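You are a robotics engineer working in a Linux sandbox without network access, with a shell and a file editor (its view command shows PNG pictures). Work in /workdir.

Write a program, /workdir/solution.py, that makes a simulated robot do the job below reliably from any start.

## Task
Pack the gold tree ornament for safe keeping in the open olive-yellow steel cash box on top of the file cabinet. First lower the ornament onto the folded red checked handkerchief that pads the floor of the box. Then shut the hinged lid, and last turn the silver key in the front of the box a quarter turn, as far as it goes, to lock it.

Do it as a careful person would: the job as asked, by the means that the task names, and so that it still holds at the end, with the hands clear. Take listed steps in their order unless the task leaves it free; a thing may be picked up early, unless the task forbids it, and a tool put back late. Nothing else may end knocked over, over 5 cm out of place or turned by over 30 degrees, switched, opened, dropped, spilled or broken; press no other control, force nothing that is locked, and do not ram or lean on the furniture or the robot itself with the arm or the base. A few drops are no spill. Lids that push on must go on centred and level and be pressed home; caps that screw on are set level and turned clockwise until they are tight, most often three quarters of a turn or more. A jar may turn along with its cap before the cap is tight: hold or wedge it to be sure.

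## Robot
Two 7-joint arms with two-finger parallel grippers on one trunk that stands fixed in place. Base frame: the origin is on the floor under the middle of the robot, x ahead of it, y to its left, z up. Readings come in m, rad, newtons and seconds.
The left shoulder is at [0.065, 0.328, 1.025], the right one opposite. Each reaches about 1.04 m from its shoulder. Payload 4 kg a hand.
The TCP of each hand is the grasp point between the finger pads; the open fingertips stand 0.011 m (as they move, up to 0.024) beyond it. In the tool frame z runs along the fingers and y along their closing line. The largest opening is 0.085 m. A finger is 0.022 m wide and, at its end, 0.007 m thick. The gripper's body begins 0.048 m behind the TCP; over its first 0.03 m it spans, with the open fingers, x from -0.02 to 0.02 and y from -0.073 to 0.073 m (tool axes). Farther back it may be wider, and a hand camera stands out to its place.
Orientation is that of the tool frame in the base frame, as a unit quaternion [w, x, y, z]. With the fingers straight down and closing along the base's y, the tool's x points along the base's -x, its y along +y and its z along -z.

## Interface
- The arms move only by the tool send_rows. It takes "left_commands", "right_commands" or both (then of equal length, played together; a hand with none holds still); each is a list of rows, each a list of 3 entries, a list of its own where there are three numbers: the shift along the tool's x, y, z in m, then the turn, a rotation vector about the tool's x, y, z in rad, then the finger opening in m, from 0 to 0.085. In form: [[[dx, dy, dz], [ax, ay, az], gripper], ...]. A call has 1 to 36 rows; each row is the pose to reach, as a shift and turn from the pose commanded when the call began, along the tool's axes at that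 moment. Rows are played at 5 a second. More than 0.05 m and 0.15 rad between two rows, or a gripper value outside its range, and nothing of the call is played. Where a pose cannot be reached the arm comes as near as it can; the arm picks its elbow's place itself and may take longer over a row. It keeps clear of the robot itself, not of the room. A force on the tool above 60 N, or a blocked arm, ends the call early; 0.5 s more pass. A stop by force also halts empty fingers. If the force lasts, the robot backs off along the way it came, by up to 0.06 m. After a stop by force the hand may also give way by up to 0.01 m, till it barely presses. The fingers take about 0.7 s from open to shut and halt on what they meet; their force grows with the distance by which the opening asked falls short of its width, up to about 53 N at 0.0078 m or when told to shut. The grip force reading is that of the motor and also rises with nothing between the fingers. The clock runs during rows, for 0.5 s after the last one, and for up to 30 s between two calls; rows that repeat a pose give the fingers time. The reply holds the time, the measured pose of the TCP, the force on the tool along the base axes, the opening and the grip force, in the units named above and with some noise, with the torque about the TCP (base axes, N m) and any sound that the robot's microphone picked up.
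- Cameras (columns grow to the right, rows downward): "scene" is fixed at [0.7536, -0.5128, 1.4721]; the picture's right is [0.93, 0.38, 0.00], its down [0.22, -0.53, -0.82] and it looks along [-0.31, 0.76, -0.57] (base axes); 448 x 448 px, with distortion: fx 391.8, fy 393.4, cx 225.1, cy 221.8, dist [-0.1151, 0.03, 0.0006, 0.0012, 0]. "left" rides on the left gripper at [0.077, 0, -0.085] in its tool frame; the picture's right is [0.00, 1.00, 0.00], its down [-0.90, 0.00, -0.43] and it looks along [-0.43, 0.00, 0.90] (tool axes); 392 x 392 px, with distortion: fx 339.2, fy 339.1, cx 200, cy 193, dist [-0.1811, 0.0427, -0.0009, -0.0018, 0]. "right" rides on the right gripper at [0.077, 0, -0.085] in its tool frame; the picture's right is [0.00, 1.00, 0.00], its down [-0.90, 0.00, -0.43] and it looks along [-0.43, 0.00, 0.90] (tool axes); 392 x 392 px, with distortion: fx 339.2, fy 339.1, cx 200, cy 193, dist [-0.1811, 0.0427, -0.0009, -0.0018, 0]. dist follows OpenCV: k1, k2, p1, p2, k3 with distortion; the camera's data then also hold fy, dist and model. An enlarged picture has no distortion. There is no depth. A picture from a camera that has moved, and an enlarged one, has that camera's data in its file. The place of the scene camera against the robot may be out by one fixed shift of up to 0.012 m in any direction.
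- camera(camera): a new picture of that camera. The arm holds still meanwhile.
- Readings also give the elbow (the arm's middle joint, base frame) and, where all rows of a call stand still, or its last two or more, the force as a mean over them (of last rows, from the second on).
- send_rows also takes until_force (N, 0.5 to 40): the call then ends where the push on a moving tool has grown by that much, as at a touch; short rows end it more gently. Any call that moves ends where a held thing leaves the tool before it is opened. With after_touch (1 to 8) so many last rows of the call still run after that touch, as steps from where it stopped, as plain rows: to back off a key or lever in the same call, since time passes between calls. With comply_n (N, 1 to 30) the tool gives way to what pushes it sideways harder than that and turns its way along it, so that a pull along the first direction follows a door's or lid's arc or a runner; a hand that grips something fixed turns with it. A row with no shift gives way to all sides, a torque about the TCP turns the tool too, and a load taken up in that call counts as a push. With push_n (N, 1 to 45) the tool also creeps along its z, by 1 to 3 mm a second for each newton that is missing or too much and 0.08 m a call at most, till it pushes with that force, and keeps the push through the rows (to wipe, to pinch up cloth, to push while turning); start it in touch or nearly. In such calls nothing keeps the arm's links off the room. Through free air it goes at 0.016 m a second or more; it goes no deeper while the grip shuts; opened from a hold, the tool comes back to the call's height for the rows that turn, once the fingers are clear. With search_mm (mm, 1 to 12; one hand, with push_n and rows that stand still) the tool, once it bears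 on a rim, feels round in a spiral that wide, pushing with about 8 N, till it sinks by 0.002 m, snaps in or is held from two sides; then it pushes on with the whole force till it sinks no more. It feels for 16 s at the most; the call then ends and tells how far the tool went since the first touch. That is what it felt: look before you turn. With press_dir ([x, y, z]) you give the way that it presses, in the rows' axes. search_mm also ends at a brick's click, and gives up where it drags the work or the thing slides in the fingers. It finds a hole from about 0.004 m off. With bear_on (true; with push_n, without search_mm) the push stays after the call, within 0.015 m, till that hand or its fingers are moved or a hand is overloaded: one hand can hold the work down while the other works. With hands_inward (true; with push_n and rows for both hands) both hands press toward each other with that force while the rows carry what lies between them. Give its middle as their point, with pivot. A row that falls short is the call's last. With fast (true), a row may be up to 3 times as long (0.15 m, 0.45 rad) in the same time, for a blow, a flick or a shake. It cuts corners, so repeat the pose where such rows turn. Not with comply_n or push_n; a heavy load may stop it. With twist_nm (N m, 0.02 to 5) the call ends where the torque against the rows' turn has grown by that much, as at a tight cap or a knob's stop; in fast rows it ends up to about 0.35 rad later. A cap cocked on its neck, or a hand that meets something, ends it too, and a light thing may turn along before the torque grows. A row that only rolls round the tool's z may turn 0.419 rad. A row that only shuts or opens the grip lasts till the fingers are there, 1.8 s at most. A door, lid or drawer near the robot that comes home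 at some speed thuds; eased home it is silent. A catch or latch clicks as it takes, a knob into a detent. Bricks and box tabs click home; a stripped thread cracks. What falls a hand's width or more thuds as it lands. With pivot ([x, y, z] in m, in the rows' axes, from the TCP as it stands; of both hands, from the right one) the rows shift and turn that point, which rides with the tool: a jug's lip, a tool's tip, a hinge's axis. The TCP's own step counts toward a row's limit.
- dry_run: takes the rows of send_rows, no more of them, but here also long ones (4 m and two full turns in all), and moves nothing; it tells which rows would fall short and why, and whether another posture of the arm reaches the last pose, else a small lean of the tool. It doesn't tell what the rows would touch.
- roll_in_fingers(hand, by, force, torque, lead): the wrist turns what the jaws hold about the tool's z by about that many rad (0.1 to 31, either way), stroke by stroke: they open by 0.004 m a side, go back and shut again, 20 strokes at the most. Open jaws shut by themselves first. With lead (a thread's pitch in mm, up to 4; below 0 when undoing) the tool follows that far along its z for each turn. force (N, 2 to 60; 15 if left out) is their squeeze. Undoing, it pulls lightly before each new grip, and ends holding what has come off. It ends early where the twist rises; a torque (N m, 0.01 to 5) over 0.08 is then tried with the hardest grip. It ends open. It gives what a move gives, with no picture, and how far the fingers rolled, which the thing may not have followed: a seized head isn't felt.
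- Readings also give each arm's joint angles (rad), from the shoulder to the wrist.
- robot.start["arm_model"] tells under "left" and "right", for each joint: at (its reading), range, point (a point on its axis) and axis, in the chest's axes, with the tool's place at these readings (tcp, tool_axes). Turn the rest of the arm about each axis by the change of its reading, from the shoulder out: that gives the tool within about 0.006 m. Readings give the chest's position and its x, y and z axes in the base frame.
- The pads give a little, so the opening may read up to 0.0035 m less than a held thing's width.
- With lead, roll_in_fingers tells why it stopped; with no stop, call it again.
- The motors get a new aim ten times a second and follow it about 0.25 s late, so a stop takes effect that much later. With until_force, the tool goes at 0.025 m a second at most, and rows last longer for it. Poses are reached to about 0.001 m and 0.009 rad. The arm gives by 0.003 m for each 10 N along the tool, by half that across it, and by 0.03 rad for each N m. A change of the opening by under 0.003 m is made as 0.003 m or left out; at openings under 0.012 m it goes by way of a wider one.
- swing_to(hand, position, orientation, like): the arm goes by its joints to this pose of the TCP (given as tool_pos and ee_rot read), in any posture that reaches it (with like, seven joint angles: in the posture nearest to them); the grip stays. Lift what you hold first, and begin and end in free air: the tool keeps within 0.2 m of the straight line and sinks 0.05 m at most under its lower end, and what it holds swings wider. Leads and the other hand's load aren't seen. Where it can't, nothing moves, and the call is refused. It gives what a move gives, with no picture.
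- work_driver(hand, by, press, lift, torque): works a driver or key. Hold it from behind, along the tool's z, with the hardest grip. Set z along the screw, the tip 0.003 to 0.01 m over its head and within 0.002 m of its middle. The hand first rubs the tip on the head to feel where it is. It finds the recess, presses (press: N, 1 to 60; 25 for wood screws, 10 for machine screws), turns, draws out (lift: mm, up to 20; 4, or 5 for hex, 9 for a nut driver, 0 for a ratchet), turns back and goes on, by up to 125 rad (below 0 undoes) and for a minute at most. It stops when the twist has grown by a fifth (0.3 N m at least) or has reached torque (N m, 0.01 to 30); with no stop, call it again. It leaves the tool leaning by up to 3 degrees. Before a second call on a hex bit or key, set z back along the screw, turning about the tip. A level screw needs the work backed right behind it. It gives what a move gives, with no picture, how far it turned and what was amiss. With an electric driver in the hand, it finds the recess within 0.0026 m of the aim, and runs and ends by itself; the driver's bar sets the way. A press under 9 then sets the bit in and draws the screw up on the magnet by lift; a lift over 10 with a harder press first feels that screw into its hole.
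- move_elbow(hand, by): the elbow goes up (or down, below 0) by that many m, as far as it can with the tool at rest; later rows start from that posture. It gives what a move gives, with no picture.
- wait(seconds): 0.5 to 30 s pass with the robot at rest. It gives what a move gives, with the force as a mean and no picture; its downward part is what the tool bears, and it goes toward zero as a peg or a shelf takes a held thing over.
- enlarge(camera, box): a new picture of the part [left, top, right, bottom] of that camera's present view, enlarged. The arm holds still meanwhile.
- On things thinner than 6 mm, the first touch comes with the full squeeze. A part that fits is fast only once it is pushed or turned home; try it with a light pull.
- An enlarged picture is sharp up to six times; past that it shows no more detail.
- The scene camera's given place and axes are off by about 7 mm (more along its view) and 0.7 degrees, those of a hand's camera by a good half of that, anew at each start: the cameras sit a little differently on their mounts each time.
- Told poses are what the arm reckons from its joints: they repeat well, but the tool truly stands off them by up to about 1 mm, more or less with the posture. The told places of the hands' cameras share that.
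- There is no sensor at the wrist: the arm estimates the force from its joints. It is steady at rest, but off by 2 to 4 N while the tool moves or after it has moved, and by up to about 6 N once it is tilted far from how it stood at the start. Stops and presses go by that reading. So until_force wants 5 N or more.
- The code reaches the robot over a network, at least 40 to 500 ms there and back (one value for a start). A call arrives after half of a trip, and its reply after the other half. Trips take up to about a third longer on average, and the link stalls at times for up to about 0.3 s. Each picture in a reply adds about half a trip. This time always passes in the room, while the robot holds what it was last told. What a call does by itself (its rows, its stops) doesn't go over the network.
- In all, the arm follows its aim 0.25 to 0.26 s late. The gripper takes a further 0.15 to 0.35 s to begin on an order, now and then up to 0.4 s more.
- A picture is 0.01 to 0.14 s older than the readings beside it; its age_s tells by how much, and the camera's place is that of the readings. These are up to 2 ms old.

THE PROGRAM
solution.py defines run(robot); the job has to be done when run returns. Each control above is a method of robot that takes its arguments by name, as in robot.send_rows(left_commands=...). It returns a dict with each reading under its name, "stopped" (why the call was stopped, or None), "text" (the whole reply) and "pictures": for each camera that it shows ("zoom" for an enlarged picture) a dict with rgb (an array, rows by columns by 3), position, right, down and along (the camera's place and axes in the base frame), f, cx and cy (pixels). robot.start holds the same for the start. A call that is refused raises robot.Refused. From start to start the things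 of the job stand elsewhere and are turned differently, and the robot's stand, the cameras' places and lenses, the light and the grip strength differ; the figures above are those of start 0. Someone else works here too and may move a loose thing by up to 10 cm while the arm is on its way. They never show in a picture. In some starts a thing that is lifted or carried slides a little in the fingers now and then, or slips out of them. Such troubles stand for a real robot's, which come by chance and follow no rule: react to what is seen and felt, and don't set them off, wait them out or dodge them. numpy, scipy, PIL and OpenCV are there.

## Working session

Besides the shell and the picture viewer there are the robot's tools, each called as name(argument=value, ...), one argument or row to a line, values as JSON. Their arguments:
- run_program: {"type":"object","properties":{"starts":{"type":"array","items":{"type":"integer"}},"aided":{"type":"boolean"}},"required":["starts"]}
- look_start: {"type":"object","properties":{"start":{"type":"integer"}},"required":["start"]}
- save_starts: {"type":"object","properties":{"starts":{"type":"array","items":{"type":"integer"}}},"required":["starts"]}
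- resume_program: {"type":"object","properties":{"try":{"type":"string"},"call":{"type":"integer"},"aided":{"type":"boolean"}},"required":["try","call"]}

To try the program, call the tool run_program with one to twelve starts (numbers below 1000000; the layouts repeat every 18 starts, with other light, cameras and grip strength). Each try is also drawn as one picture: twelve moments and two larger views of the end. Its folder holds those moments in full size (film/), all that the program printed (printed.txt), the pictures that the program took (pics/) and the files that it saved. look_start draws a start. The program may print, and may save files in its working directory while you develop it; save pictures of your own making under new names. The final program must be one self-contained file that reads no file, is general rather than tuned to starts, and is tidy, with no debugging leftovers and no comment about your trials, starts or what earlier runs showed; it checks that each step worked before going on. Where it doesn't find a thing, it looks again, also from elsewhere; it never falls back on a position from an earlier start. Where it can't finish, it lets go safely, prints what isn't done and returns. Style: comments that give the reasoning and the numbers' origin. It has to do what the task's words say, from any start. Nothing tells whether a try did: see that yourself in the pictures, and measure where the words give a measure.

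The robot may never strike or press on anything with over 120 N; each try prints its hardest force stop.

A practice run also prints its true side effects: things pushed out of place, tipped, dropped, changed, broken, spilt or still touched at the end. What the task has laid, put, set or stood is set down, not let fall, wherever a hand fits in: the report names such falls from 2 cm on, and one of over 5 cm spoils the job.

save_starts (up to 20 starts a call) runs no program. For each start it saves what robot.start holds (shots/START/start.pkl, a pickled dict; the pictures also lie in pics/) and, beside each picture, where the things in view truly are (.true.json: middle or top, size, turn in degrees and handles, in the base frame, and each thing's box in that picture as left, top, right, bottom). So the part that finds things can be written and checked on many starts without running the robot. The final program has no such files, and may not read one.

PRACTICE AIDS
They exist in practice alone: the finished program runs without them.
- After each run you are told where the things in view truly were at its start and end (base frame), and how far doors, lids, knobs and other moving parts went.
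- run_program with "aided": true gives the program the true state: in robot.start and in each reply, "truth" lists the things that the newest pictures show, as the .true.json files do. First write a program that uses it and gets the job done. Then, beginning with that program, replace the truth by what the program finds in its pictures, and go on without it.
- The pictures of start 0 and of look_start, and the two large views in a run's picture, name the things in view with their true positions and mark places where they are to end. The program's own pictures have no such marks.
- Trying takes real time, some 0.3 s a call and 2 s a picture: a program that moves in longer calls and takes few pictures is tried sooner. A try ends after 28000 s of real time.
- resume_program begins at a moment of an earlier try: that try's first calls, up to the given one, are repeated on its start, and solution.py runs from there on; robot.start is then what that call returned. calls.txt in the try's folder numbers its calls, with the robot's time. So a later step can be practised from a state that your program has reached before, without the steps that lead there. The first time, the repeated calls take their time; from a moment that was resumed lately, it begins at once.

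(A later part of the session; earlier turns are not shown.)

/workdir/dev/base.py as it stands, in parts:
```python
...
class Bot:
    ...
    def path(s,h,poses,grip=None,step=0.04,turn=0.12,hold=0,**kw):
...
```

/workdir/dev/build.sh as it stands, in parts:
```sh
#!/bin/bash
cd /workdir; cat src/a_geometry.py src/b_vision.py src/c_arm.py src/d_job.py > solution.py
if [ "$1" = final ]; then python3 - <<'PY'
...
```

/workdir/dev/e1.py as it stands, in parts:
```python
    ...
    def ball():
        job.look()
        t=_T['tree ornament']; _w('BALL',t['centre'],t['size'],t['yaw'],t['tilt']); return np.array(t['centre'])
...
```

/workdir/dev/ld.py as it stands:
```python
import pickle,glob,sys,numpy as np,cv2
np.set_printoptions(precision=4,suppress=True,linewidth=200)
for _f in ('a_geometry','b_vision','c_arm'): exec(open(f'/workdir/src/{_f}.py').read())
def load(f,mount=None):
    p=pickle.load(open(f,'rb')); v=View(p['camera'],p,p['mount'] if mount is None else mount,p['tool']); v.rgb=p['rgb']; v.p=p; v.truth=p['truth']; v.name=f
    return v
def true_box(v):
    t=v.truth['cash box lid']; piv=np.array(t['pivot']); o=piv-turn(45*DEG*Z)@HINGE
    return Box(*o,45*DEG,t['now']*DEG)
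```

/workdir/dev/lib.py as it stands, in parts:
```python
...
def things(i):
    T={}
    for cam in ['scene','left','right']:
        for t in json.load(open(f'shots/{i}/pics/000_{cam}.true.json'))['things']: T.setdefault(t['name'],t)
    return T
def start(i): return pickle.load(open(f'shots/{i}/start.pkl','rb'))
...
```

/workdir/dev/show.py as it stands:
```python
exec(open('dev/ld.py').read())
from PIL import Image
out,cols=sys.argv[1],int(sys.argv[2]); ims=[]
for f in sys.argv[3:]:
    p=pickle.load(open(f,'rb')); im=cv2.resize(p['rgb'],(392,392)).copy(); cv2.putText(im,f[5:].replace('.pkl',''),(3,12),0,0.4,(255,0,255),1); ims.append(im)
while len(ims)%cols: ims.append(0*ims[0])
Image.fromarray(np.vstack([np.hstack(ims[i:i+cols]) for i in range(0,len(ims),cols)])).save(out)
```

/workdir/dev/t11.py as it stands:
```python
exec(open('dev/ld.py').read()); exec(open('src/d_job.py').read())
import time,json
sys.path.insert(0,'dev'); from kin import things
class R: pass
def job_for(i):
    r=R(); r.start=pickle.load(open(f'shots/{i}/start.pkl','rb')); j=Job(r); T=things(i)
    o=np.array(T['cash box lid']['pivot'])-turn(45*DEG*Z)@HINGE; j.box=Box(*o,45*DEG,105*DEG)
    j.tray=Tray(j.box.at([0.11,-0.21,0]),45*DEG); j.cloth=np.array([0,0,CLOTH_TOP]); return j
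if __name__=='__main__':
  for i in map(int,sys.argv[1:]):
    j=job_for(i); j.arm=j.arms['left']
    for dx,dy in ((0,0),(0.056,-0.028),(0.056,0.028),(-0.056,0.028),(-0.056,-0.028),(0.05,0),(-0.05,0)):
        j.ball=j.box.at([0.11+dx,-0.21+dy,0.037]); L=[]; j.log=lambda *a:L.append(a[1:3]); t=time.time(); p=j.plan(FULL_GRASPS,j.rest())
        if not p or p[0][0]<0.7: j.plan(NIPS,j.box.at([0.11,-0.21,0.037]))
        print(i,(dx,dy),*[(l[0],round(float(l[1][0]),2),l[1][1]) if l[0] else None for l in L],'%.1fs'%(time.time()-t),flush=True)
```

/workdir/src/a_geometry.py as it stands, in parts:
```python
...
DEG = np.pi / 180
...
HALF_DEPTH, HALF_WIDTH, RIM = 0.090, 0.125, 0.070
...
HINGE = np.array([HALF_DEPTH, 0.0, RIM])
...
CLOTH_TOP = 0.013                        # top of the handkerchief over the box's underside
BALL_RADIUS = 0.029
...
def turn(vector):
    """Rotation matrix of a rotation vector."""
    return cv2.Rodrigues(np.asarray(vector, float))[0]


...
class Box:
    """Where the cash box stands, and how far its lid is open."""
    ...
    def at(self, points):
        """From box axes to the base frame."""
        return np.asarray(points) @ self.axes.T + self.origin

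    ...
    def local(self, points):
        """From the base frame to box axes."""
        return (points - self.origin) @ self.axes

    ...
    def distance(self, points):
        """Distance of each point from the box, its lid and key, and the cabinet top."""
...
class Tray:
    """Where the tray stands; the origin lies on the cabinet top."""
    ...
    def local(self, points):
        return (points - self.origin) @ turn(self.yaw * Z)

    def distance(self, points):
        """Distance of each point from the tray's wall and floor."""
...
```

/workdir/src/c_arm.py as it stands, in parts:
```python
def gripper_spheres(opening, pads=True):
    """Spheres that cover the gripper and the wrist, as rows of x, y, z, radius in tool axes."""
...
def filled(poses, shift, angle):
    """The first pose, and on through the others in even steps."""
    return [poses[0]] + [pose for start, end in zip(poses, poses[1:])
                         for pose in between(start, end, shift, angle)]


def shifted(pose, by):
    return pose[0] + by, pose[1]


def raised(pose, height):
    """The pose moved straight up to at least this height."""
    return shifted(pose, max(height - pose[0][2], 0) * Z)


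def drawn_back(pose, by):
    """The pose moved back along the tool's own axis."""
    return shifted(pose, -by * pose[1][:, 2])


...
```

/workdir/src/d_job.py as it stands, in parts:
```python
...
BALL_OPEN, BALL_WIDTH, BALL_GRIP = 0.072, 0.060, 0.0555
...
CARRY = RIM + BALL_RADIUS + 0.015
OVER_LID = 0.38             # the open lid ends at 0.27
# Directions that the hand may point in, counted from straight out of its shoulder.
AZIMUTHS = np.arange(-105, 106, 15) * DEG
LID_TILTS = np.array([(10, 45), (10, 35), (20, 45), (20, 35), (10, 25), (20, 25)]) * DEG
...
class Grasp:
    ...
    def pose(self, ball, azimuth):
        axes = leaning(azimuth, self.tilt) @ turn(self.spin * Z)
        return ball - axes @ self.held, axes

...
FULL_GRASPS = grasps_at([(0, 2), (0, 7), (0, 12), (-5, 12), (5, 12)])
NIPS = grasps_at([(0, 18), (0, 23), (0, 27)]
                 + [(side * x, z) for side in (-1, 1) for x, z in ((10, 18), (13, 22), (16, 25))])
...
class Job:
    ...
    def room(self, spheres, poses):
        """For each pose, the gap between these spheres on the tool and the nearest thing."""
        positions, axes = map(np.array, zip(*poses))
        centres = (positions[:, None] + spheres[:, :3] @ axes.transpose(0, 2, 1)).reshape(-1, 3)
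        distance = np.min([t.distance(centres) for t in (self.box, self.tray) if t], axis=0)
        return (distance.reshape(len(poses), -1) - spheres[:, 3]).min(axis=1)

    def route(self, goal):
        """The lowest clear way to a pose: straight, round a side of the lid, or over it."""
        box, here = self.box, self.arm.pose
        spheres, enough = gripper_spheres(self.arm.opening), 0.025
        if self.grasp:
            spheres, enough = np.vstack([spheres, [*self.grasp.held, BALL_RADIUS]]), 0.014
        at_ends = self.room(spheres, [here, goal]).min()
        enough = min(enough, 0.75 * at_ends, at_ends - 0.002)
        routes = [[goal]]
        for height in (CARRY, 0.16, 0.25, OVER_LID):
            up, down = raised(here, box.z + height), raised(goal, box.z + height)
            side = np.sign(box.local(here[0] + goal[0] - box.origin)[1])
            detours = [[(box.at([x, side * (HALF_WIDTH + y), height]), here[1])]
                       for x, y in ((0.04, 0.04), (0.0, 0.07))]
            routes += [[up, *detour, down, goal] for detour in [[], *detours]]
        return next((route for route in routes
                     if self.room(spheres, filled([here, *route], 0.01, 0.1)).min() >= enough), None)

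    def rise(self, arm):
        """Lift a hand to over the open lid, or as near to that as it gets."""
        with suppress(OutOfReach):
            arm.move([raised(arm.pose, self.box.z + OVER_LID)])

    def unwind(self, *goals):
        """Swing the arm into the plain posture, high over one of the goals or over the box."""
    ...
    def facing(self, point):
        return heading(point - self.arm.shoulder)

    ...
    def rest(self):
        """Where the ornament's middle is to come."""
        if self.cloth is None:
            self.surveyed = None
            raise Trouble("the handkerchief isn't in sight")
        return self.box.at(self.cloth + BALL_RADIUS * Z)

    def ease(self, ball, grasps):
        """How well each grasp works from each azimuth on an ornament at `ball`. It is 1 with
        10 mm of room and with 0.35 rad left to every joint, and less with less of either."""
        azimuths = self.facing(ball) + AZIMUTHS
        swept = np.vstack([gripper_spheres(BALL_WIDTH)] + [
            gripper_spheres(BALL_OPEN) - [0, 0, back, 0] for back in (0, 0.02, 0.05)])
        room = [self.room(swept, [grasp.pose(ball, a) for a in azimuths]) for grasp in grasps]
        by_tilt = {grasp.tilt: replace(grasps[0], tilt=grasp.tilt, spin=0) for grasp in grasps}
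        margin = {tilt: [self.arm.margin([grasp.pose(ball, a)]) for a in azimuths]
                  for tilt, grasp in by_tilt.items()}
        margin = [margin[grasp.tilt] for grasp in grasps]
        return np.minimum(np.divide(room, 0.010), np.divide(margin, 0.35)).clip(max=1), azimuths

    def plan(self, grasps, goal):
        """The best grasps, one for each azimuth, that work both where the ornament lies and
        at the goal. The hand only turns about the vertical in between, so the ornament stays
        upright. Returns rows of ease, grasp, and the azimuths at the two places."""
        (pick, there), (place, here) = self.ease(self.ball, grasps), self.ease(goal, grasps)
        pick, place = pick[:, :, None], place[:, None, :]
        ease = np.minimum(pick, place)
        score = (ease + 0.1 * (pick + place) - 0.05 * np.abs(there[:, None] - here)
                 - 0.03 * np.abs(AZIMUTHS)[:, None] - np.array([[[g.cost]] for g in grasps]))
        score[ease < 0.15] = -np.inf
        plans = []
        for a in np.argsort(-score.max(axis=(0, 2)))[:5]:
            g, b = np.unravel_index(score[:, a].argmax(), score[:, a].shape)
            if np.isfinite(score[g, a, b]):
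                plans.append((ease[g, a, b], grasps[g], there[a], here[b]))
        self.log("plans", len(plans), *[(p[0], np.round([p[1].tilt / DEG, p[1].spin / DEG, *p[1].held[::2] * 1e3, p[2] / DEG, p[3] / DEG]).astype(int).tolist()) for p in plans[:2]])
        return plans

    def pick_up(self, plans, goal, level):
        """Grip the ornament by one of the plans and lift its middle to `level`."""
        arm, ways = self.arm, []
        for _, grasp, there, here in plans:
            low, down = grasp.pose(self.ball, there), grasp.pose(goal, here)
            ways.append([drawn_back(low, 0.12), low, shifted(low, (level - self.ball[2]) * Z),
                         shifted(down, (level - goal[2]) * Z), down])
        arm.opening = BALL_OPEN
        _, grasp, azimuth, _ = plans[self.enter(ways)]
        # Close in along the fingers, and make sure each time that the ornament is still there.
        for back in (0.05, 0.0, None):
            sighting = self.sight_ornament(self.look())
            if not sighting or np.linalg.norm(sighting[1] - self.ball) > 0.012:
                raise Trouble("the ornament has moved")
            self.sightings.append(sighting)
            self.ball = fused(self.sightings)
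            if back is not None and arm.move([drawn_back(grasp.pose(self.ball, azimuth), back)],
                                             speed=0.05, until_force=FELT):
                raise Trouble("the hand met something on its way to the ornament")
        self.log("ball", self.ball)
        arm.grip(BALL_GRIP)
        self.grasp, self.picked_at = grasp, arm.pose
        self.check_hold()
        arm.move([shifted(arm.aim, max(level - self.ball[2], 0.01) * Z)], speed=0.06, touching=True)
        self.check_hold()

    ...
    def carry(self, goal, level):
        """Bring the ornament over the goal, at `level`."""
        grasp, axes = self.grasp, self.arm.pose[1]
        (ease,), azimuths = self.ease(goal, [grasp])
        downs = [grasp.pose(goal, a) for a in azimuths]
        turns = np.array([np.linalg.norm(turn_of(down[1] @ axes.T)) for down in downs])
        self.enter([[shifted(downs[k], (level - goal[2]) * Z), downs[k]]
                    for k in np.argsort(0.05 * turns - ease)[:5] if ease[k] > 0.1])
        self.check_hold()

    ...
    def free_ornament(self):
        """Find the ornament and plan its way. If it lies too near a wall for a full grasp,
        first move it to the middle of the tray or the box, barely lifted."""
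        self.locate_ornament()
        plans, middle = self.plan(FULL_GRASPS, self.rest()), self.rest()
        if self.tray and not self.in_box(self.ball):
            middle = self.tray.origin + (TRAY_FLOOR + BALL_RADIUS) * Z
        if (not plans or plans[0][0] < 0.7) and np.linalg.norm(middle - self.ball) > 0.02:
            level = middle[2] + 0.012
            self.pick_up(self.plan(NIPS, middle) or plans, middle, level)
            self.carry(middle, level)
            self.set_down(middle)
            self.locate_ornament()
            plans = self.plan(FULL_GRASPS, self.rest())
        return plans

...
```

resume_program(
  try="010_start13",
  call=45,
  aided=true,
)

```text
start 13: the program ran to its end; ended at 100 s after 22 calls; force stops 0; side effects: cash box lid is still touched; picture: runs/015_start13/film.png
truly, at the start (base frame, m): tree ornament middle [0.884, 0.106, 0.77], turned -135.0 degrees; folded handkerchief middle [0.658, 0.177, 0.741], turned -135.0 degrees; cash box lid middle [0.753, 0.272, 0.886], turned to 105.0 degrees (shut 0.0, open 105.0); cash box key middle [0.586, 0.105, 0.778], turned to 90.0 degrees (shut 0.0, open 90.0)
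truly, at the end (base frame, m): cash box lid middle [0.659, 0.178, 0.836], turned to 6.5 degrees (shut 0.0, open 105.0); cash box key middle [0.586, 0.104, 0.778], turned to 90.0 degrees (shut 0.0, open 90.0); cash box middle [0.658, 0.176, 0.768], turned -45.0 degrees; writing pad middle [0.858, 0.062, 0.735], turned -45.0 degrees; clear tray middle [0.884, 0.106, 0.757], turned -45.0 degrees
truly, parts that move: cash box lid turns from 0 (shut) to 105 (open) degrees: 105 at the start, 6.5 to 105 on the way, 6.5 at the end; cash box key turns from 0 (shut) to 90 (open) degrees: 90 at the start, 90 to 90 on the way, 90 at the end
```

```bash
cd /workdir; grep "STEP\|dry\|fresh" runs/015_start13/log.txt; python3 dev/show.py dev/m.png 3 runs/015_start13/0[123]*.pkl
```

```text
STEP 105 true 104.7 box (0.000 0.000 0.000) tab in tool (-1.700 -0.100 19.000) planned (-1.000 -0.000 19.200) tool err (-0.300 -0.200 0.400) F (1.700 -1.000 0.900)
STEP 98 true 97.2 box (0.000 0.000 0.000) tab in tool (-2.000 -0.300 18.900) planned (-0.900 0.000 19.300) tool err (0.200 -0.300 0.200) F (-0.700 -0.000 2.600)
STEP 90 true 89.8 box (0.000 0.000 0.000) tab in tool (-1.800 -0.100 18.900) planned (-0.700 -0.000 19.400) tool err (0.400 0.000 0.000) F (1.300 1.300 0.600)
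STEP 82 true 82.2 box (0.000 0.000 0.000) tab in tool (-1.400 -0.200 19.100) planned (-0.600 -0.000 19.500) tool err (-0.100 -0.200 -0.000) F (-0.700 3.800 1.700)
STEP 75 true 74.6 box (0.000 0.000 0.000) tab in tool (-1.400 -0.300 18.900) planned (-0.400 0.000 19.500) tool err (-0.200 -0.300 -0.300) F (-0.400 3.000 0.400)
STEP 68 true 67.0 box (0.000 0.000 0.000) tab in tool (-1.600 -0.200 19.100) planned (-0.200 -0.000 19.500) tool err (-0.200 -0.100 -0.200) F (-1.800 2.600 1.400)
STEP 60 true 59.6 box (0.000 0.000 0.000) tab in tool (-1.700 -0.200 19.000) planned (-0.000 -0.000 19.500) tool err (0.400 -0.200 -0.200) F (-0.000 3.400 0.400)
STEP 52 true 51.9 box (0.000 0.000 0.000) tab in tool (-1.300 0.000 19.200) planned (0.200 -0.000 19.500) tool err (-0.300 0.100 -0.600) F (-1.800 3.300 1.600)
STEP 45 true 44.4 box (-0.700 -0.700 0.000) tab in tool (-1.900 0.100 18.700) planned (0.300 0.000 19.500) tool err (0.100 -0.600 -0.600) F (-1.000 4.000 1.800)
STEP 37 true 36.9 box (-0.700 -1.300 0.000) tab in tool (-2.100 0.900 19.000) planned (0.500 -0.000 19.500) tool err (0.300 -0.800 -0.300) F (-1.600 3.200 1.500)
STEP 30 true 29.2 box (-0.700 -1.300 0.000) tab in tool (-1.900 0.800 19.100) planned (0.700 0.000 19.400) tool err (-0.100 -1.000 -0.900) F (-3.500 1.800 0.100)
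STEP 22 true 21.7 box (-0.700 -1.300 0.000) tab in tool (-2.000 0.900 19.300) planned (0.800 0.000 19.300) tool err (0.300 -1.000 -0.600) F (-2.100 1.500 -0.800)
STEP 15 true 14.1 box (-0.700 -1.300 0.000) tab in tool (-2.000 0.800 19.400) planned (1.000 0.000 19.200) tool err (0.300 -1.200 -0.700) F (-2.700 -1.100 -0.500)
STEP 7 true 6.5 box (-0.700 -1.300 0.000) tab in tool (-2.200 1.000 19.400) planned (1.100 -0.000 19.100) tool err (0.700 -1.000 -0.800) F (1.300 -1.300 -2.600)
```

View /workdir/dev/m.png

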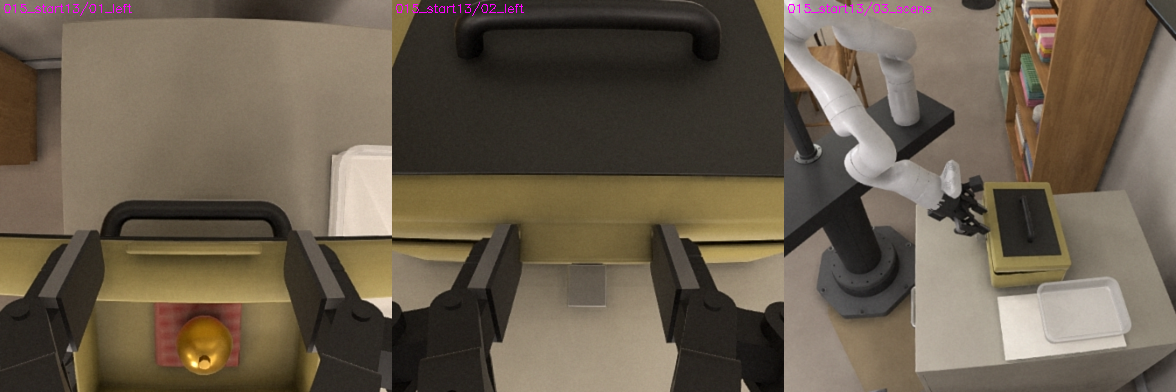

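```bash
cd /workdir; sed -n 28,100p runs/010_start3/log.txt | cut -c1-215
```

```text
refit ERR hinge [-0.5, 1.0, 0.3] yaw 0.15 lid -0.22
tray tray [0.8395 0.1350] 45
ball [0.8399 0.1349 0.7694] ERR [-1.1, 0.9, -0.6]
plans 5 (1.000 (20 30 0 12 1 2)) (0.783 (30 0 0 2 31 32))
   send_ l t42 F [-0.3, -1.2, 0.3] T [0.24, -0.27, -0.05] w 0.0725 0 q [0.3,1.0,0.1,0.8,0.0,1.0,0.2] ez 1.25
   pic 11_left
ball [0.8405 0.1356 0.7657] ERR [-0.5, 1.6, -4.3]
   send_ l t46 F [-0.8, -0.7, 0.7] T [0.09, -0.17, 0.22] w 0.0725 0 q [0.3,1.1,0.1,0.7,0.0,1.0,0.2] ez 1.21
   pic 12_left
ball [0.8398 0.1353 0.7678] ERR [-1.2, 1.3, -2.2]
   send_ l t49 F [1.1, -2.1, -0.1] T [0.34, 0.04, 0.07] w 0.0725 0 q [0.3,1.2,0.1,0.6,0.0,0.9,0.2] ez 1.16
   pic 13_left
ball [0.8394 0.1358 0.7696] ERR [-1.6, 1.8, -0.4]
ball [0.8398 0.1352 0.7699] ERR [-1.2, 1.2, -0.1]
   send_ l t51 F [0.8, -2.2, 0.0] T [0.31, 0.0, 0.08] w 0.0607 25 q [0.3,1.2,0.1,0.6,0.0,0.9,0.2] ez 1.16
   send_ l t54 F [0.5, -0.4, -0.4] T [0.29, -0.32, -0.14] w 0.0557 1 q [0.3,1.2,0.1,0.5,0.0,1.1,0.2] ez 1.19 stopped in row 8 (left hand): the held thing left the tool; the commanded pose is now the measured one
      TRUE ball [0.837,0.127,0.773] tilt 9 hinge [0.678,0.268,0.803] [-0.71,0.71] lid 105.0 key 90.0
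TROUBLE stopped in row 8 (left hand): the held thing left the tool
   send_ l t55 F [0.5, -0.4, -0.4] T [0.26, -0.31, -0.14] w 0.0677 0 q [0.3,1.2,0.1,0.5,0.0,1.1,0.2] ez 1.19
      TRUE ball [0.834,0.118,0.77] tilt 0 hinge [0.678,0.268,0.803] [-0.71,0.71] lid 105.0 key 90.0
   send_ l t57 F [-1.7, -1.7, 0.1] T [0.4, -0.3, 0.03] w 0.0677 0 q [0.3,1.1,0.1,0.6,0.0,1.1,0.2] ez 1.23
   pic 14_scene
   send_ l t62 F [0.8, -1.8, -0.7] T [0.37, -0.5, 0.08] w 0.0852 0 q [0.3,0.6,0.0,1.6,-0.0,0.1,0.0] ez 1.38
   pic 15_left
   send_ l t65 F [0.9, -0.6, -0.5] T [0.19, -0.19, 0.07] w 0.0852 0 q [0.2,0.8,-0.3,1.2,0.4,0.7,0.8] ez 1.33
   pic 16_left
ball [0.8325 0.1192 0.7703] ERR [-1.5, 1.2, 0.3]
ball [0.8332 0.1192 0.7692] ERR [-0.8, 1.2, -0.8]
   pic 17_scene
shares (0.965 0.426 0.650) 0.000
refit ERR hinge [-1.1, -0.3, 0.2] yaw 0.20 lid 0.24
tray tray [0.8400 0.1342] 45
ball [0.8328 0.1191 0.7696] ERR [-1.2, 1.1, -0.4]
plans 5 (0.892 (20 0 0 2 -30 -28)) (0.883 (20 0 0 2 -15 -13))
   send_ l t71 F [1.2, -3.8, 2.9] T [0.47, 0.06, -0.16] w 0.0725 0 q [0.2,1.0,-0.2,0.8,0.1,1.0,0.3] ez 1.25
      TRUE ball [0.834,0.118,0.77] tilt 0 hinge [0.678,0.272,0.803] [-0.73,0.69] lid 105.0 key 90.0
   pic 18_left
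ball [0.8331 0.1189 0.7660] ERR [-0.9, 0.9, -4.0]
   send_ l t75 F [0.7, 0.2, 0.0] T [0.14, -0.14, 0.13] w 0.0725 0 q [0.2,1.1,-0.2,0.7,0.1,0.9,0.3] ez 1.20
   pic 19_left
ball [0.8326 0.1190 0.7671] ERR [-1.4, 1.0, -2.9]
   send_ l t78 F [-0.9, -0.2, 0.0] T [0.27, -0.22, 0.09] w 0.0725 0 q [0.2,1.3,-0.2,0.6,0.1,0.9,0.3] ez 1.16
   pic 20_left
ball [0.8322 0.1192 0.7702] ERR [-1.8, 1.2, 0.2]
ball [0.8326 0.1190 0.7701] ERR [-1.4, 1.0, 0.1]
   send_ l t80 F [-0.9, 0.1, -0.7] T [0.2, -0.21, 0.1] w 0.0605 26 q [0.2,1.3,-0.2,0.6,0.1,0.9,0.3] ez 1.16
   send_ l t82 F [0.6, -0.6, -0.7] T [0.06, -0.06, 0.04] w 0.0605 25 q [0.2,1.2,-0.2,0.6,0.1,1.1,0.3] ez 1.19
      TRUE ball [0.834,0.118,0.847] tilt 0 hinge [0.678,0.272,0.803] [-0.73,0.69] lid 105.0 key 90.0
   pic 21_left
   pic 22_scene
shares (0.017 0.639) 0.019
refit ERR hinge [1.2, 1.5, 0.2] yaw 1.46 lid -0.34
   send_ l t88 F [1.0, -0.8, -1.2] T [0.31, -0.11, -0.1] w 0.0605 25 q [0.0,0.6,-0.2,1.7,0.1,0.4,0.3] ez 1.36
      TRUE ball [0.615,0.198,0.849] tilt 0 hinge [0.678,0.272,0.803] [-0.73,0.69] lid 105.0 key 90.0
   pic 23_left
   pic 24_scene
shares (0.823 0.894) 0.000
refit ERR hinge [-0.1, 2.7, 0.1] yaw 1.81 lid -0.21
ball [0.6160 0.1976 0.8496] ERR [1.0, -0.4, 0.6]
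held [0.0025 0.0000 0.0012] [0.0000 0.0000 0.0020]
   send_ l t89 F [-0.8, -0.1, -0.7] T [0.04, -0.43, 0.0] w 0.0605 25 q [0.0,0.7,-0.2,1.7,0.1,0.5,0.3] ez 1.36
      TRUE ball [0.619,0.205,0.849] tilt 0 hinge [0.678,0.272,0.803] [-0.73,0.69] lid 105.0 key 90.0
   send_ l t93 F [0.0, 0.3, -0.3] T [0.08, -0.26, 0.01] w 0.0605 25 q [0.0,0.8,-0.2,1.8,0.1,0.3,0.3] ez 1.33
      TRUE ball [0.619,0.204,0.784] tilt 0 hinge [0.678,0.272,0.803] [-0.73,0.69] lid 105.0 key 90.0
   send_ l t95 F [-1.2, -0.1, 2.2] T [0.2, -0.37, -0.08] w 0.0605 25 q [0.0,0.8,-0.2,1.8,0.1,0.3,0.3] ez 1.32 stopped in row 8 (left hand): the force on the tool changed by as much as was asked; the commanded pose n
      TRUE ball [0.619,0.204,0.774] tilt 0 hinge [0.678,0.272,0.803] [-0.73,0.69] lid 105.0 key 90.0
lowered [0.0005 -0.0001 -0.0004]
   send_ l t97 F [0.2, -1.0, 0.3] T [0.27, -0.14, -0.09] w 0.0725 0 q [0.0,0.8,-0.2,1.8,0.1,0.3,0.3] ez 1.32
      TRUE ball [0.619,0.204,0.775] tilt 0 hinge [0.678,0.272,0.803] [-0.73,0.69] lid 105.0 key 90.0
   send_ l t99 F [-0.1, 0.0, -1.2] T [0.18, -0.35, -0.01] w 0.0725 0 q [-0.0,0.7,-0.2,1.8,0.1,0.4,0.3] ez 1.36
   send_ l t101 F [-0.2, -1.4, -0.3] T [0.37, -0.19, 0.09] w 0.0852 0 q [0.1,0.4,-0.1,1.4,0.1,1.0,-0.0] ez 1.42
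   pic 25_left
shares (0.792) 0.000
```

```bash
cd /workdir; python3 - <<'EOF'
exec(open('dev/t11.py').read().split("if __name__")[0])
j=job_for(3); a,b=load('runs/010_start3/16_left.pkl'),load('runs/010_start3/18_left.pkl')
P=filled([a.tool[:2],b.tool[:2]],0.01,0.1); sp=gripper_spheres(BALL_OPEN)
print(np.round(j.room(sp,P)*1e3))
p,A=P[-1]; d=j.box.distance(p+sp[:,:3]@A.T)-sp[:,3]; k=d.argmin(); print(sp[k],j.box.local(p+A@sp[k,:3]))
EOF
python3 dev/show.py dev/m.png 3 runs/010_start3/{16,18,19}_left.pkl
```

```text
[91. 81. 70. 60. 50. 39. 28. 18.  9.  2. -3.]
[-0.007  -0.06   -0.0665  0.011 ] [ 0.1332 -0.1331  0.2134]
```

View /workdir/dev/m.png

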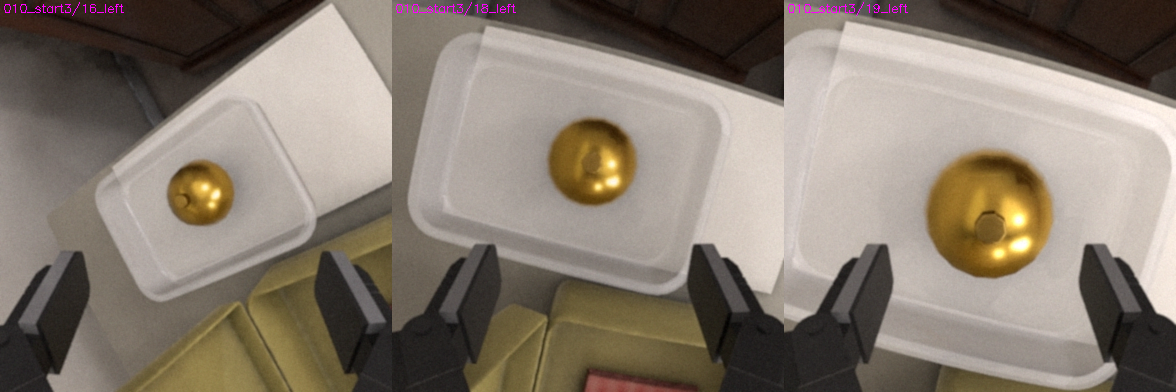

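```bash
cd /workdir; python3 - <<'EOF'
p='src/d_job.py'; s=open(p).read()
old=s[s.index("    def route(self, goal):"):s.index("    def rise(self, arm):")]
new='''    def route(self, goal):
        """The lowest clear way to a pose: straight, round a side of the lid, or over it."""
        box, here = self.box, self.arm.pose
        spheres, enough = gripper_spheres(self.arm.opening), 0.025
        if self.grasp:
            spheres, enough = np.vstack([spheres, [*self.grasp.held, BALL_RADIUS]]), 0.014
        routes = [[goal]]
        for height in (CARRY, 0.16, 0.25, OVER_LID):
            up, down = raised(here, box.z + height), raised(goal, box.z + height)
            side = np.sign(box.local(here[0] + goal[0] - box.origin)[1])
            detours = [[(box.at([x, side * (HALF_WIDTH + y), height]), here[1])]
                       for x, y in ((0.04, 0.04), (0.0, 0.07))]
            routes += [[up, *detour, down, goal] for detour in [[], *detours]]
        # Either end may have less room than is enough. Near it, the way may be as tight.
        at_ends = self.room(spheres, [here, goal]) - 0.002
        for widening, route in product((0.15, 0), routes):
            poses = filled([here, *route], 0.01, 0.1)
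            from_ends = np.linalg.norm([[p - here[0], p - goal[0]] for p, _ in poses], axis=2)
            needed = (np.minimum(at_ends, 0.75 * at_ends) + widening * from_ends).min(axis=1)
            if np.all(self.room(spheres, poses) >= needed.clip(max=enough)):
                return route
        return None

'''
s=s.replace(old,new)
old=s[s.index("    def ease(self, ball, grasps):"):s.index("        pick, place = pick[:, :, None]")]
new='''    def ease(self, ball, grasps, level):
        """How well each grasp works from each azimuth on an ornament at `ball`: to get there
        along the fingers, and to lift it to `level`. It is 1 with 10 mm of room and with
        0.35 rad left to every joint, and less with less of either."""
        azimuths = self.facing(ball) + AZIMUTHS
        by_tilt = {grasp.tilt: replace(grasps[0], tilt=grasp.tilt, spin=0) for grasp in grasps}
        margin = {tilt: [self.arm.margin([grasp.pose(ball, a)]) for a in azimuths]
                  for tilt, grasp in by_tilt.items()}
        ease = np.minimum(np.array([margin[grasp.tilt] for grasp in grasps]) / 0.35, 1)
        poses = [[grasp.pose(ball, a) for a in azimuths] for grasp in grasps]
        stages = [(BALL_OPEN, back, 0) for back in np.linspace(0, APPROACH, 6)]
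        stages += [(BALL_WIDTH, 0, up) for up in np.linspace(0, level - ball[2], 4)]
        for opening, back, up in stages:
            spheres = gripper_spheres(opening)
            for row, row_poses in zip(ease, poses):
                if (left := np.flatnonzero(row > 0)).size:
                    moved = [shifted(drawn_back(row_poses[k], back), up * Z) for k in left]
                    row[left] = np.minimum(row[left], self.room(spheres, moved) / 0.010)
        return ease, azimuths

    def plan(self, grasps, goal, level):
        """The best grasps, one for each azimuth, that work both where the ornament lies and
        at the goal. The hand only turns about the vertical in between, so the ornament stays
        upright. Returns rows of ease, grasp, and the azimuths at the two places."""
        pick, there = self.ease(self.ball, grasps, level)
        place, here = self.ease(goal, grasps, level)
'''
s=s.replace(old,new)
s=s.replace("drawn_back(low, 0.12)","drawn_back(low, APPROACH)")
s=s.replace("self.ease(goal, [grasp])","self.ease(goal, [grasp], level)")
s=s.replace("self.plan(FULL_GRASPS, self.rest())","self.plan(FULL_GRASPS, self.rest(), self.box.z + CARRY)")
s=s.replace("self.plan(NIPS, middle)","self.plan(NIPS, middle, level)")
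s=s.replace("OVER_LID = 0.38 ","APPROACH = 0.10\nOVER_LID = 0.38 ")
s=s.replace("AZIMUTHS = np.arange(-105, 106, 15) * DEG","AZIMUTHS = np.arange(-110, 111, 10) * DEG")
open(p,'w').write(s)
EOF
cat > dev/t11.py <<'EOF'
exec(open('dev/ld.py').read()); exec(open('src/d_job.py').read())
import time,json
sys.path.insert(0,'dev'); from kin import things
class R: pass
def job_for(i):
    r=R(); r.start=pickle.load(open(f'shots/{i}/start.pkl','rb')); j=Job(r); T=things(i)
    o=np.array(T['cash box lid']['pivot'])-turn(45*DEG*Z)@HINGE; j.box=Box(*o,45*DEG,105*DEG)
    j.tray=Tray(j.box.at([0.11,-0.21,0]),45*DEG); j.cloth=np.array([0,0,CLOTH_TOP]); return j
def one(a):
    i,h,dx,dy=a; j=job_for(i); j.arm=j.arms[h]
    j.ball=j.box.at([0.11+dx,-0.21+dy,0.037]); L=[]; j.log=lambda *a:L.append(a[1:3]); t=time.time(); p=j.plan(FULL_GRASPS,j.rest(),j.box.z+CARRY)
    if not p or p[0][0]<0.7: j.plan(NIPS,j.box.at([0.11,-0.21,0.037]),j.box.z+0.049)
    print(i,h[0],(dx,dy),*[(l[0],round(float(l[1][0]),2),l[1][1]) if l[0] else None for l in L],'%.1fs'%(time.time()-t),flush=True)
if __name__=='__main__':
  from multiprocessing import Pool
  with Pool(2) as P: P.map(one,[(int(i[1:]),dict(l='left',r='right')[i[0]],dx,dy) for i in sys.argv[1:] for dx,dy in ((0,0),(0.056,-0.028),(0.056,0.028),(-0.056,0.028),(-0.056,-0.028),(0.05,0),(-0.05,0),(0,0.03),(0,-0.03))],1)
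EOF
OMP_NUM_THREADS=1 python3 dev/t11.py l5 l0 l11 l7 r11 r0| sort -s -k1,2
```

```text
0 l (0, 0) (5, 0.9, [30, 0, 0, 2, 44, 45]) 4.6s
0 l (0.056, 0.028) (1, 0.28, [30, 60, -5, 12, 49, 65]) (2, 1.0, [40, 45, -13, 22, 49, 44]) 8.3s
0 l (0.056, -0.028) (4, 0.45, [30, 90, -5, 12, 26, -5]) (5, 1.0, [30, 75, -10, 18, 16, 14]) 8.7s
0 l (-0.056, 0.028) None (5, 0.99, [30, 30, -16, 25, 51, 34]) 8.2s
0 l (-0.056, -0.028) (5, 0.32, [30, 75, 5, 12, -41, -45]) (5, 1.0, [30, 90, 0, 23, -41, 24]) 8.7s
0 l (0.05, 0) (3, 0.91, [30, 30, 0, 12, 37, 35]) 4.5s
0 l (-0.05, 0) (5, 0.95, [20, 0, 0, 2, 31, 35]) 4.7s
0 l (0, 0.03) (5, 1.0, [20, 60, -5, 12, 25, 35]) 4.5s
0 l (0, -0.03) (5, 1.0, [20, 15, 0, 7, -27, -25]) 4.6s
0 r (0, 0) (5, 0.87, [30, 0, 0, 2, 41, 44]) 4.0s
0 r (0.056, -0.028) None (5, 1.0, [50, -30, -13, 22, 50, 51]) 7.7s
0 r (0.056, 0.028) None (3, 0.98, [50, 30, -13, 22, 63, 41]) 7.6s
0 r (-0.056, 0.028) None (5, 0.95, [30, 45, -13, 22, 71, 41]) 7.6s
0 r (-0.056, -0.028) (3, 0.2, [40, -45, -5, 12, -22, -26]) (5, 1.0, [40, -30, -13, 22, -22, 41]) 7.9s
0 r (-0.05, 0) (5, 0.92, [20, 0, 0, 2, 30, 34]) 4.2s
0 r (0.05, 0) (5, 0.55, [40, 0, 0, 2, 41, -6]) (5, 1.0, [40, 0, 0, 18, 41, 41]) 8.1s
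0 r (0, 0.03) (5, 0.57, [30, 60, -5, 12, 42, 64]) (5, 1.0, [30, 60, -10, 18, 32, 31]) 8.5s
0 r (0, -0.03) (5, 0.55, [40, 30, 0, 12, -1, -26]) (5, 0.97, [30, 90, 0, 18, 29, 31]) 8.6s
11 l (0, 0) (4, 0.86, [40, 30, -5, 12, 16, -33]) 4.7s
11 l (0.056, -0.028) (1, 0.2, [40, 45, -5, 12, 8, -33]) (3, 0.94, [40, 60, -16, 25, 8, 6]) 8.0s
11 l (0.056, 0.028) None None 8.1s
11 l (-0.056, 0.028) None (5, 0.8, [50, 15, -16, 25, 44, 26]) 8.1s
11 l (-0.056, -0.028) (5, 0.3, [30, 90, 0, 12, -48, -53]) (5, 0.73, [30, 90, 0, 18, -38, 16]) 8.4s
11 l (0.05, 0) (1, 0.31, [50, 30, -5, 12, 29, -63]) (2, 1.0, [50, 30, -16, 25, 29, 26]) 8.0s
11 l (-0.05, 0) (5, 1.0, [30, -15, -5, 12, 13, 17]) 4.6s
11 l (0, 0.03) (3, 0.57, [30, 60, -5, 12, 17, -23]) (5, 1.0, [30, 60, -10, 18, 17, 6]) 7.9s
11 l (0, -0.03) (4, 0.59, [40, 30, 0, 12, -5, -33]) (5, 1.0, [40, 30, 0, 18, -5, 26]) 8.3s
11 r (0, 0) (3, 0.61, [50, 0, -5, 12, 39, 101]) (5, 1.0, [50, 15, 0, 18, 39, 39]) 6.3s
11 r (0.056, -0.028) None (1, 0.25, [60, -15, -13, 22, 28, 49]) 6.1s
11 r (0.056, 0.028) None None 6.1s
11 r (-0.056, 0.028) None (5, 0.78, [50, 15, -16, 25, 39, 39]) 6.0s
11 r (-0.056, -0.028) None (5, 0.91, [50, -15, -16, 25, -4, 39]) 6.2s
11 r (0.05, 0) None (2, 0.75, [60, 15, -16, 25, 39, 39]) 6.0s
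11 r (-0.05, 0) (5, 1.0, [40, 0, -5, 12, 28, -9]) 3.1s
11 r (0, 0.03) None (5, 1.0, [50, 30, -16, 25, 50, 39]) 6.2s
11 r (0, -0.03) None (5, 0.89, [50, -30, -13, 22, 37, 49]) 6.1s
5 l (0, 0) (5, 1.0, [0, 0, 0, 2, -26, -31]) 5.6s
5 l (0.056, -0.028) (5, 0.45, [30, 90, -5, 12, 17, -1]) (5, 0.97, [30, 90, 0, 18, 37, 34]) 12.2s
5 l (0.056, 0.028) (4, 0.43, [30, 75, -5, 12, 79, 79]) (5, 0.98, [30, 60, -10, 18, 49, 54]) 11.1s
5 l (-0.056, 0.028) (1, 0.27, [30, -60, -5, 12, -140, -61]) (5, 0.98, [30, -60, -10, 18, -140, -116]) 11.0s
5 l (0.05, 0) (5, 1.0, [0, 0, 0, 2, 18, 19]) 5.1s
5 l (-0.056, -0.028) (5, 0.38, [30, 75, 0, 12, -131, -71]) (5, 1.0, [30, -75, -10, 18, -111, -116]) 12.1s
5 l (0, 0.03) (5, 0.99, [10, 60, -5, 12, 35, 39]) 4.3s
5 l (-0.05, 0) (5, 1.0, [0, 0, 0, 2, 20, 19]) 5.1s
5 l (0, -0.03) (5, 1.0, [0, 0, 0, 2, -37, -41]) 4.8s
7 l (0, 0) (5, 1.0, [30, 30, -5, 12, 20, 33]) 4.6s
7 l (0.056, -0.028) (2, 0.18, [40, 45, 0, 12, 22, 73]) (3, 0.87, [40, 60, -13, 22, 12, 0]) 8.1s
7 l (0.056, 0.028) None (1, 0.78, [50, 45, -16, 25, 44, 40]) 8.0s
7 l (-0.056, 0.028) None (5, 1.0, [30, 30, -16, 25, 48, 20]) 8.2s
7 l (-0.056, -0.028) (5, 0.33, [30, 75, 0, 12, -44, -47]) (5, 0.92, [30, 90, 0, 18, -44, 20]) 8.6s
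7 l (0.05, 0) (2, 0.58, [40, 30, 0, 12, 33, 53]) (4, 1.0, [50, 30, -10, 18, 33, 30]) 8.3s
7 l (-0.05, 0) (5, 1.0, [20, -15, 0, 7, 7, 3]) 4.7s
7 l (0, -0.03) (5, 0.92, [30, 30, 0, 12, -11, -17]) 4.7s
7 l (0, 0.03) (4, 0.69, [20, 60, 0, 12, 21, 13]) (5, 1.0, [30, 60, -10, 18, 11, 10]) 8.3s
```

```bash
cd /workdir && ls && wc -l src/* && cat dev/build.sh && cat src/a_geometry.py
```

```text
dev
pics
runs
shots
solution.py
src
start0
  192 src/a_geometry.py
  400 src/b_vision.py
  186 src/c_arm.py
  583 src/d_job.py
 1361 total
#!/bin/bash
cd /workdir; cat src/a_geometry.py src/b_vision.py src/c_arm.py src/d_job.py > solution.py
if [ "$1" = final ]; then python3 - <<'PY'
import re
s=open('solution.py').read()
s=s.replace("    def log(self, *a):\n        pass\n\n","")
s=''.join(l for l in s.splitlines(True) if not re.match(r'\s*(self|job)\.log\(',l))
open('solution.py','w').write(s)
PY
else cat dev/hook.py >> solution.py; fi
python3 -c "import ast;ast.parse(open('solution.py').read())"
"""Pack the gold ornament in the cash box, shut the lid and lock it with the key.

A model of the box is fitted to its olive outline in the pictures; the lid's tab, the key
and all obstacles follow from that pose. Each step picks the hand and the lean of the tool
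that leave the most room, looks again from close by, acts, and checks the outcome.
Units are metres, radians and newtons.
"""
from contextlib import suppress
from dataclasses import dataclass, replace
from itertools import product

import cv2
import numpy as np
from scipy.ndimage import gaussian_filter1d, map_coordinates
from scipy.spatial.transform import Rotation

X, Y, Z = np.eye(3)
DEG = np.pi / 180

# Sizes of the things, measured on them. Box axes: origin in the middle of its underside,
# x from the key to the hinge, y to the left as seen from the key, z up.
HALF_DEPTH, HALF_WIDTH, RIM = 0.090, 0.125, 0.070
CORNER, BEVEL, WALL = 0.010, 0.003, 0.003
HINGE = np.array([HALF_DEPTH, 0.0, RIM])
# Lid axes: origin on the hinge, the same as the box's axes when the lid is shut.
LID_LENGTH, LID_HEIGHT = 0.180, 0.024
TAB_END, TAB_HEIGHT, TAB_WIDTH, TAB_THICK = 0.197, 0.021, 0.050, 0.004
LID_OPEN = 105 * DEG
# The key's bow is a flat plate that stands out of the front, along the key's axis.
KEY_HEIGHT, BOW_ROOT, BOW_END, BOW_WIDTH, BOW_THICK = 0.045, -0.094, -0.118, 0.022, 0.003
CLOTH_TOP = 0.013                        # top of the handkerchief over the box's underside
BALL_RADIUS = 0.029
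# The clear tray that holds the ornament: its lip in plan, and heights over the cabinet top.
TRAY_HALF, TRAY_CORNER, TRAY_LIP = np.array([0.100, 0.070]), 0.028, 0.010
TRAY_FLOOR, TRAY_RIM = 0.008, 0.044

# The gripper, from the robot's data sheet.
WIDEST, FINGER_WIDTH = 0.085, 0.022
CAMERA_AT = np.array([0.077, 0.0, -0.085])
CAMERA_PITCH = np.arcsin(0.43)           # the hand camera looks this far in toward the fingers


class Trouble(Exception):
    """A step can't go on as planned; the text says why."""


class OutOfReach(Trouble):
    """The arm in use can't make a move that the step needs."""


def unit(v):
    return v / np.linalg.norm(v)


def turn(vector):
    """Rotation matrix of a rotation vector."""
    return cv2.Rodrigues(np.asarray(vector, float))[0]


def turn_of(matrix):
    """Rotation vector of a rotation matrix."""
    return Rotation.from_matrix(matrix).as_rotvec()


def heading(v):
    return np.arctan2(v[1], v[0])


def wrap(angle):
    return (angle + np.pi) % (2 * np.pi) - np.pi


def leaning(azimuth, tilt):
    """Tool axes pointing toward `azimuth`, `tilt` off straight down, with the jaws closing
    level and the camera on top, where it is clear of rims and of the cabinet."""
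    return turn(azimuth * Z) @ turn(-tilt * Y) @ np.diag([1.0, -1.0, -1.0])


def fingertip(opening):
    """How far the fingertips stand beyond the TCP. They swing on 57 mm links, from
    0.024 m when shut back to 0.011 m when wide open."""
    return 0.024 - 0.057 + np.sqrt(0.057 ** 2 - max(opening / 2 - 0.006, 0.0) ** 2)


def rounded_outline(inset, height):
    """Points round the box's plan, `inset` inside its walls."""
    angle = (np.arange(4)[:, None] * 90 + np.linspace(0, 90, 5)) * DEG
    x = np.array([[1], [-1], [-1], [1]]) * (HALF_DEPTH - CORNER) + (CORNER - inset) * np.cos(angle)
    y = np.array([[1], [1], [-1], [-1]]) * (HALF_WIDTH - CORNER) + (CORNER - inset) * np.sin(angle)
    return np.column_stack([x.ravel(), y.ravel(), np.full(x.size, height)])


def corners(low, high):
    return np.array(np.meshgrid(*zip(low, high))).reshape(3, -1).T


BODY_POINTS = np.vstack([rounded_outline(BEVEL, 0), rounded_outline(0, BEVEL),
                         rounded_outline(0, RIM)])
LID_POINTS = np.vstack([rounded_outline(0, 0.001), rounded_outline(0, LID_HEIGHT - BEVEL),
                        rounded_outline(BEVEL, LID_HEIGHT)]) - HALF_DEPTH * X
TAB_LOW = (-TAB_END, -TAB_WIDTH / 2, TAB_HEIGHT - TAB_THICK / 2)
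TAB_HIGH = (-LID_LENGTH, TAB_WIDTH / 2, TAB_HEIGHT + TAB_THICK / 2)
TAB_POINTS = corners(TAB_LOW, TAB_HIGH)


@dataclass(frozen=True)
class Box:
    """Where the cash box stands, and how far its lid is open."""
    x: float
    y: float
    z: float
    yaw: float
    lid: float

    @property
    def numbers(self):
        return np.array([self.x, self.y, self.z, self.yaw, self.lid])

    @property
    def origin(self):
        return np.array([self.x, self.y, self.z])

    @property
    def axes(self):
        return turn(self.yaw * Z)

    @property
    def lid_axes(self):
        return self.axes @ turn(self.lid * Y)

    def at(self, points):
        """From box axes to the base frame."""
        return np.asarray(points) @ self.axes.T + self.origin

    def on_lid(self, points):
        """From lid axes to the base frame."""
        return np.asarray(points) @ self.lid_axes.T + self.at(HINGE)

    def local(self, points):
        """From the base frame to box axes."""
        return (points - self.origin) @ self.axes

    def parts(self):
        """Body, lid and tab, each as the corners of a convex solid."""
        return [self.at(BODY_POINTS), self.on_lid(LID_POINTS), self.on_lid(TAB_POINTS)]

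    def distance(self, points):
        """Distance of each point from the box, its lid and key, and the cabinet top."""
        def block(p, low, high):
            gap = np.maximum(np.subtract(low, p), np.subtract(p, high))
            return np.linalg.norm(np.maximum(gap, 0), axis=1) + np.minimum(gap.max(axis=1), 0)

        d, w, bow = HALF_DEPTH, HALF_WIDTH, BOW_WIDTH / 2
        p = self.local(points)
        mirrored = np.column_stack([np.abs(p[:, :2]), p[:, 2]])
        q = (points - self.at(HINGE)) @ self.lid_axes
        return np.min([
            p[:, 2],
            block(mirrored, (d - WALL, -w, 0), (d, w, RIM)),
            block(mirrored, (-d, w - WALL, 0), (d, w, RIM)),
            block(p, (BOW_END, -bow, KEY_HEIGHT - bow), (-d, bow, KEY_HEIGHT + bow)),
            block(q, (-LID_LENGTH, -w, 0), (0, w, LID_HEIGHT)),
            block(q, TAB_LOW, TAB_HIGH),
            block(q, (-0.10, -0.07, 0), (-0.08, 0.07, 0.06)),    # the carrying handle
        ], axis=0)


def beyond_lip(plan):
    """How far points in the tray's plan lie outside its lip; below 0 inside."""
    gap = np.abs(plan) - TRAY_HALF + TRAY_CORNER
    return (np.linalg.norm(np.maximum(gap, 0), axis=-1) + np.minimum(gap.max(axis=-1), 0)
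            - TRAY_CORNER)


@dataclass(frozen=True)
class Tray:
    """Where the tray stands; the origin lies on the cabinet top."""
    origin: np.ndarray
    yaw: float

    def local(self, points):
        return (points - self.origin) @ turn(self.yaw * Z)

    def distance(self, points):
        """Distance of each point from the tray's wall and floor."""
        p = self.local(points)
        out = beyond_lip(p[:, :2])
        wall = np.maximum([np.abs(out + TRAY_LIP / 2) - TRAY_LIP / 2, p[:, 2] - TRAY_RIM], 0)
        floor = np.maximum([out, p[:, 2] - TRAY_FLOOR], 0)
        return np.minimum(np.hypot(*wall), np.hypot(*floor))
```

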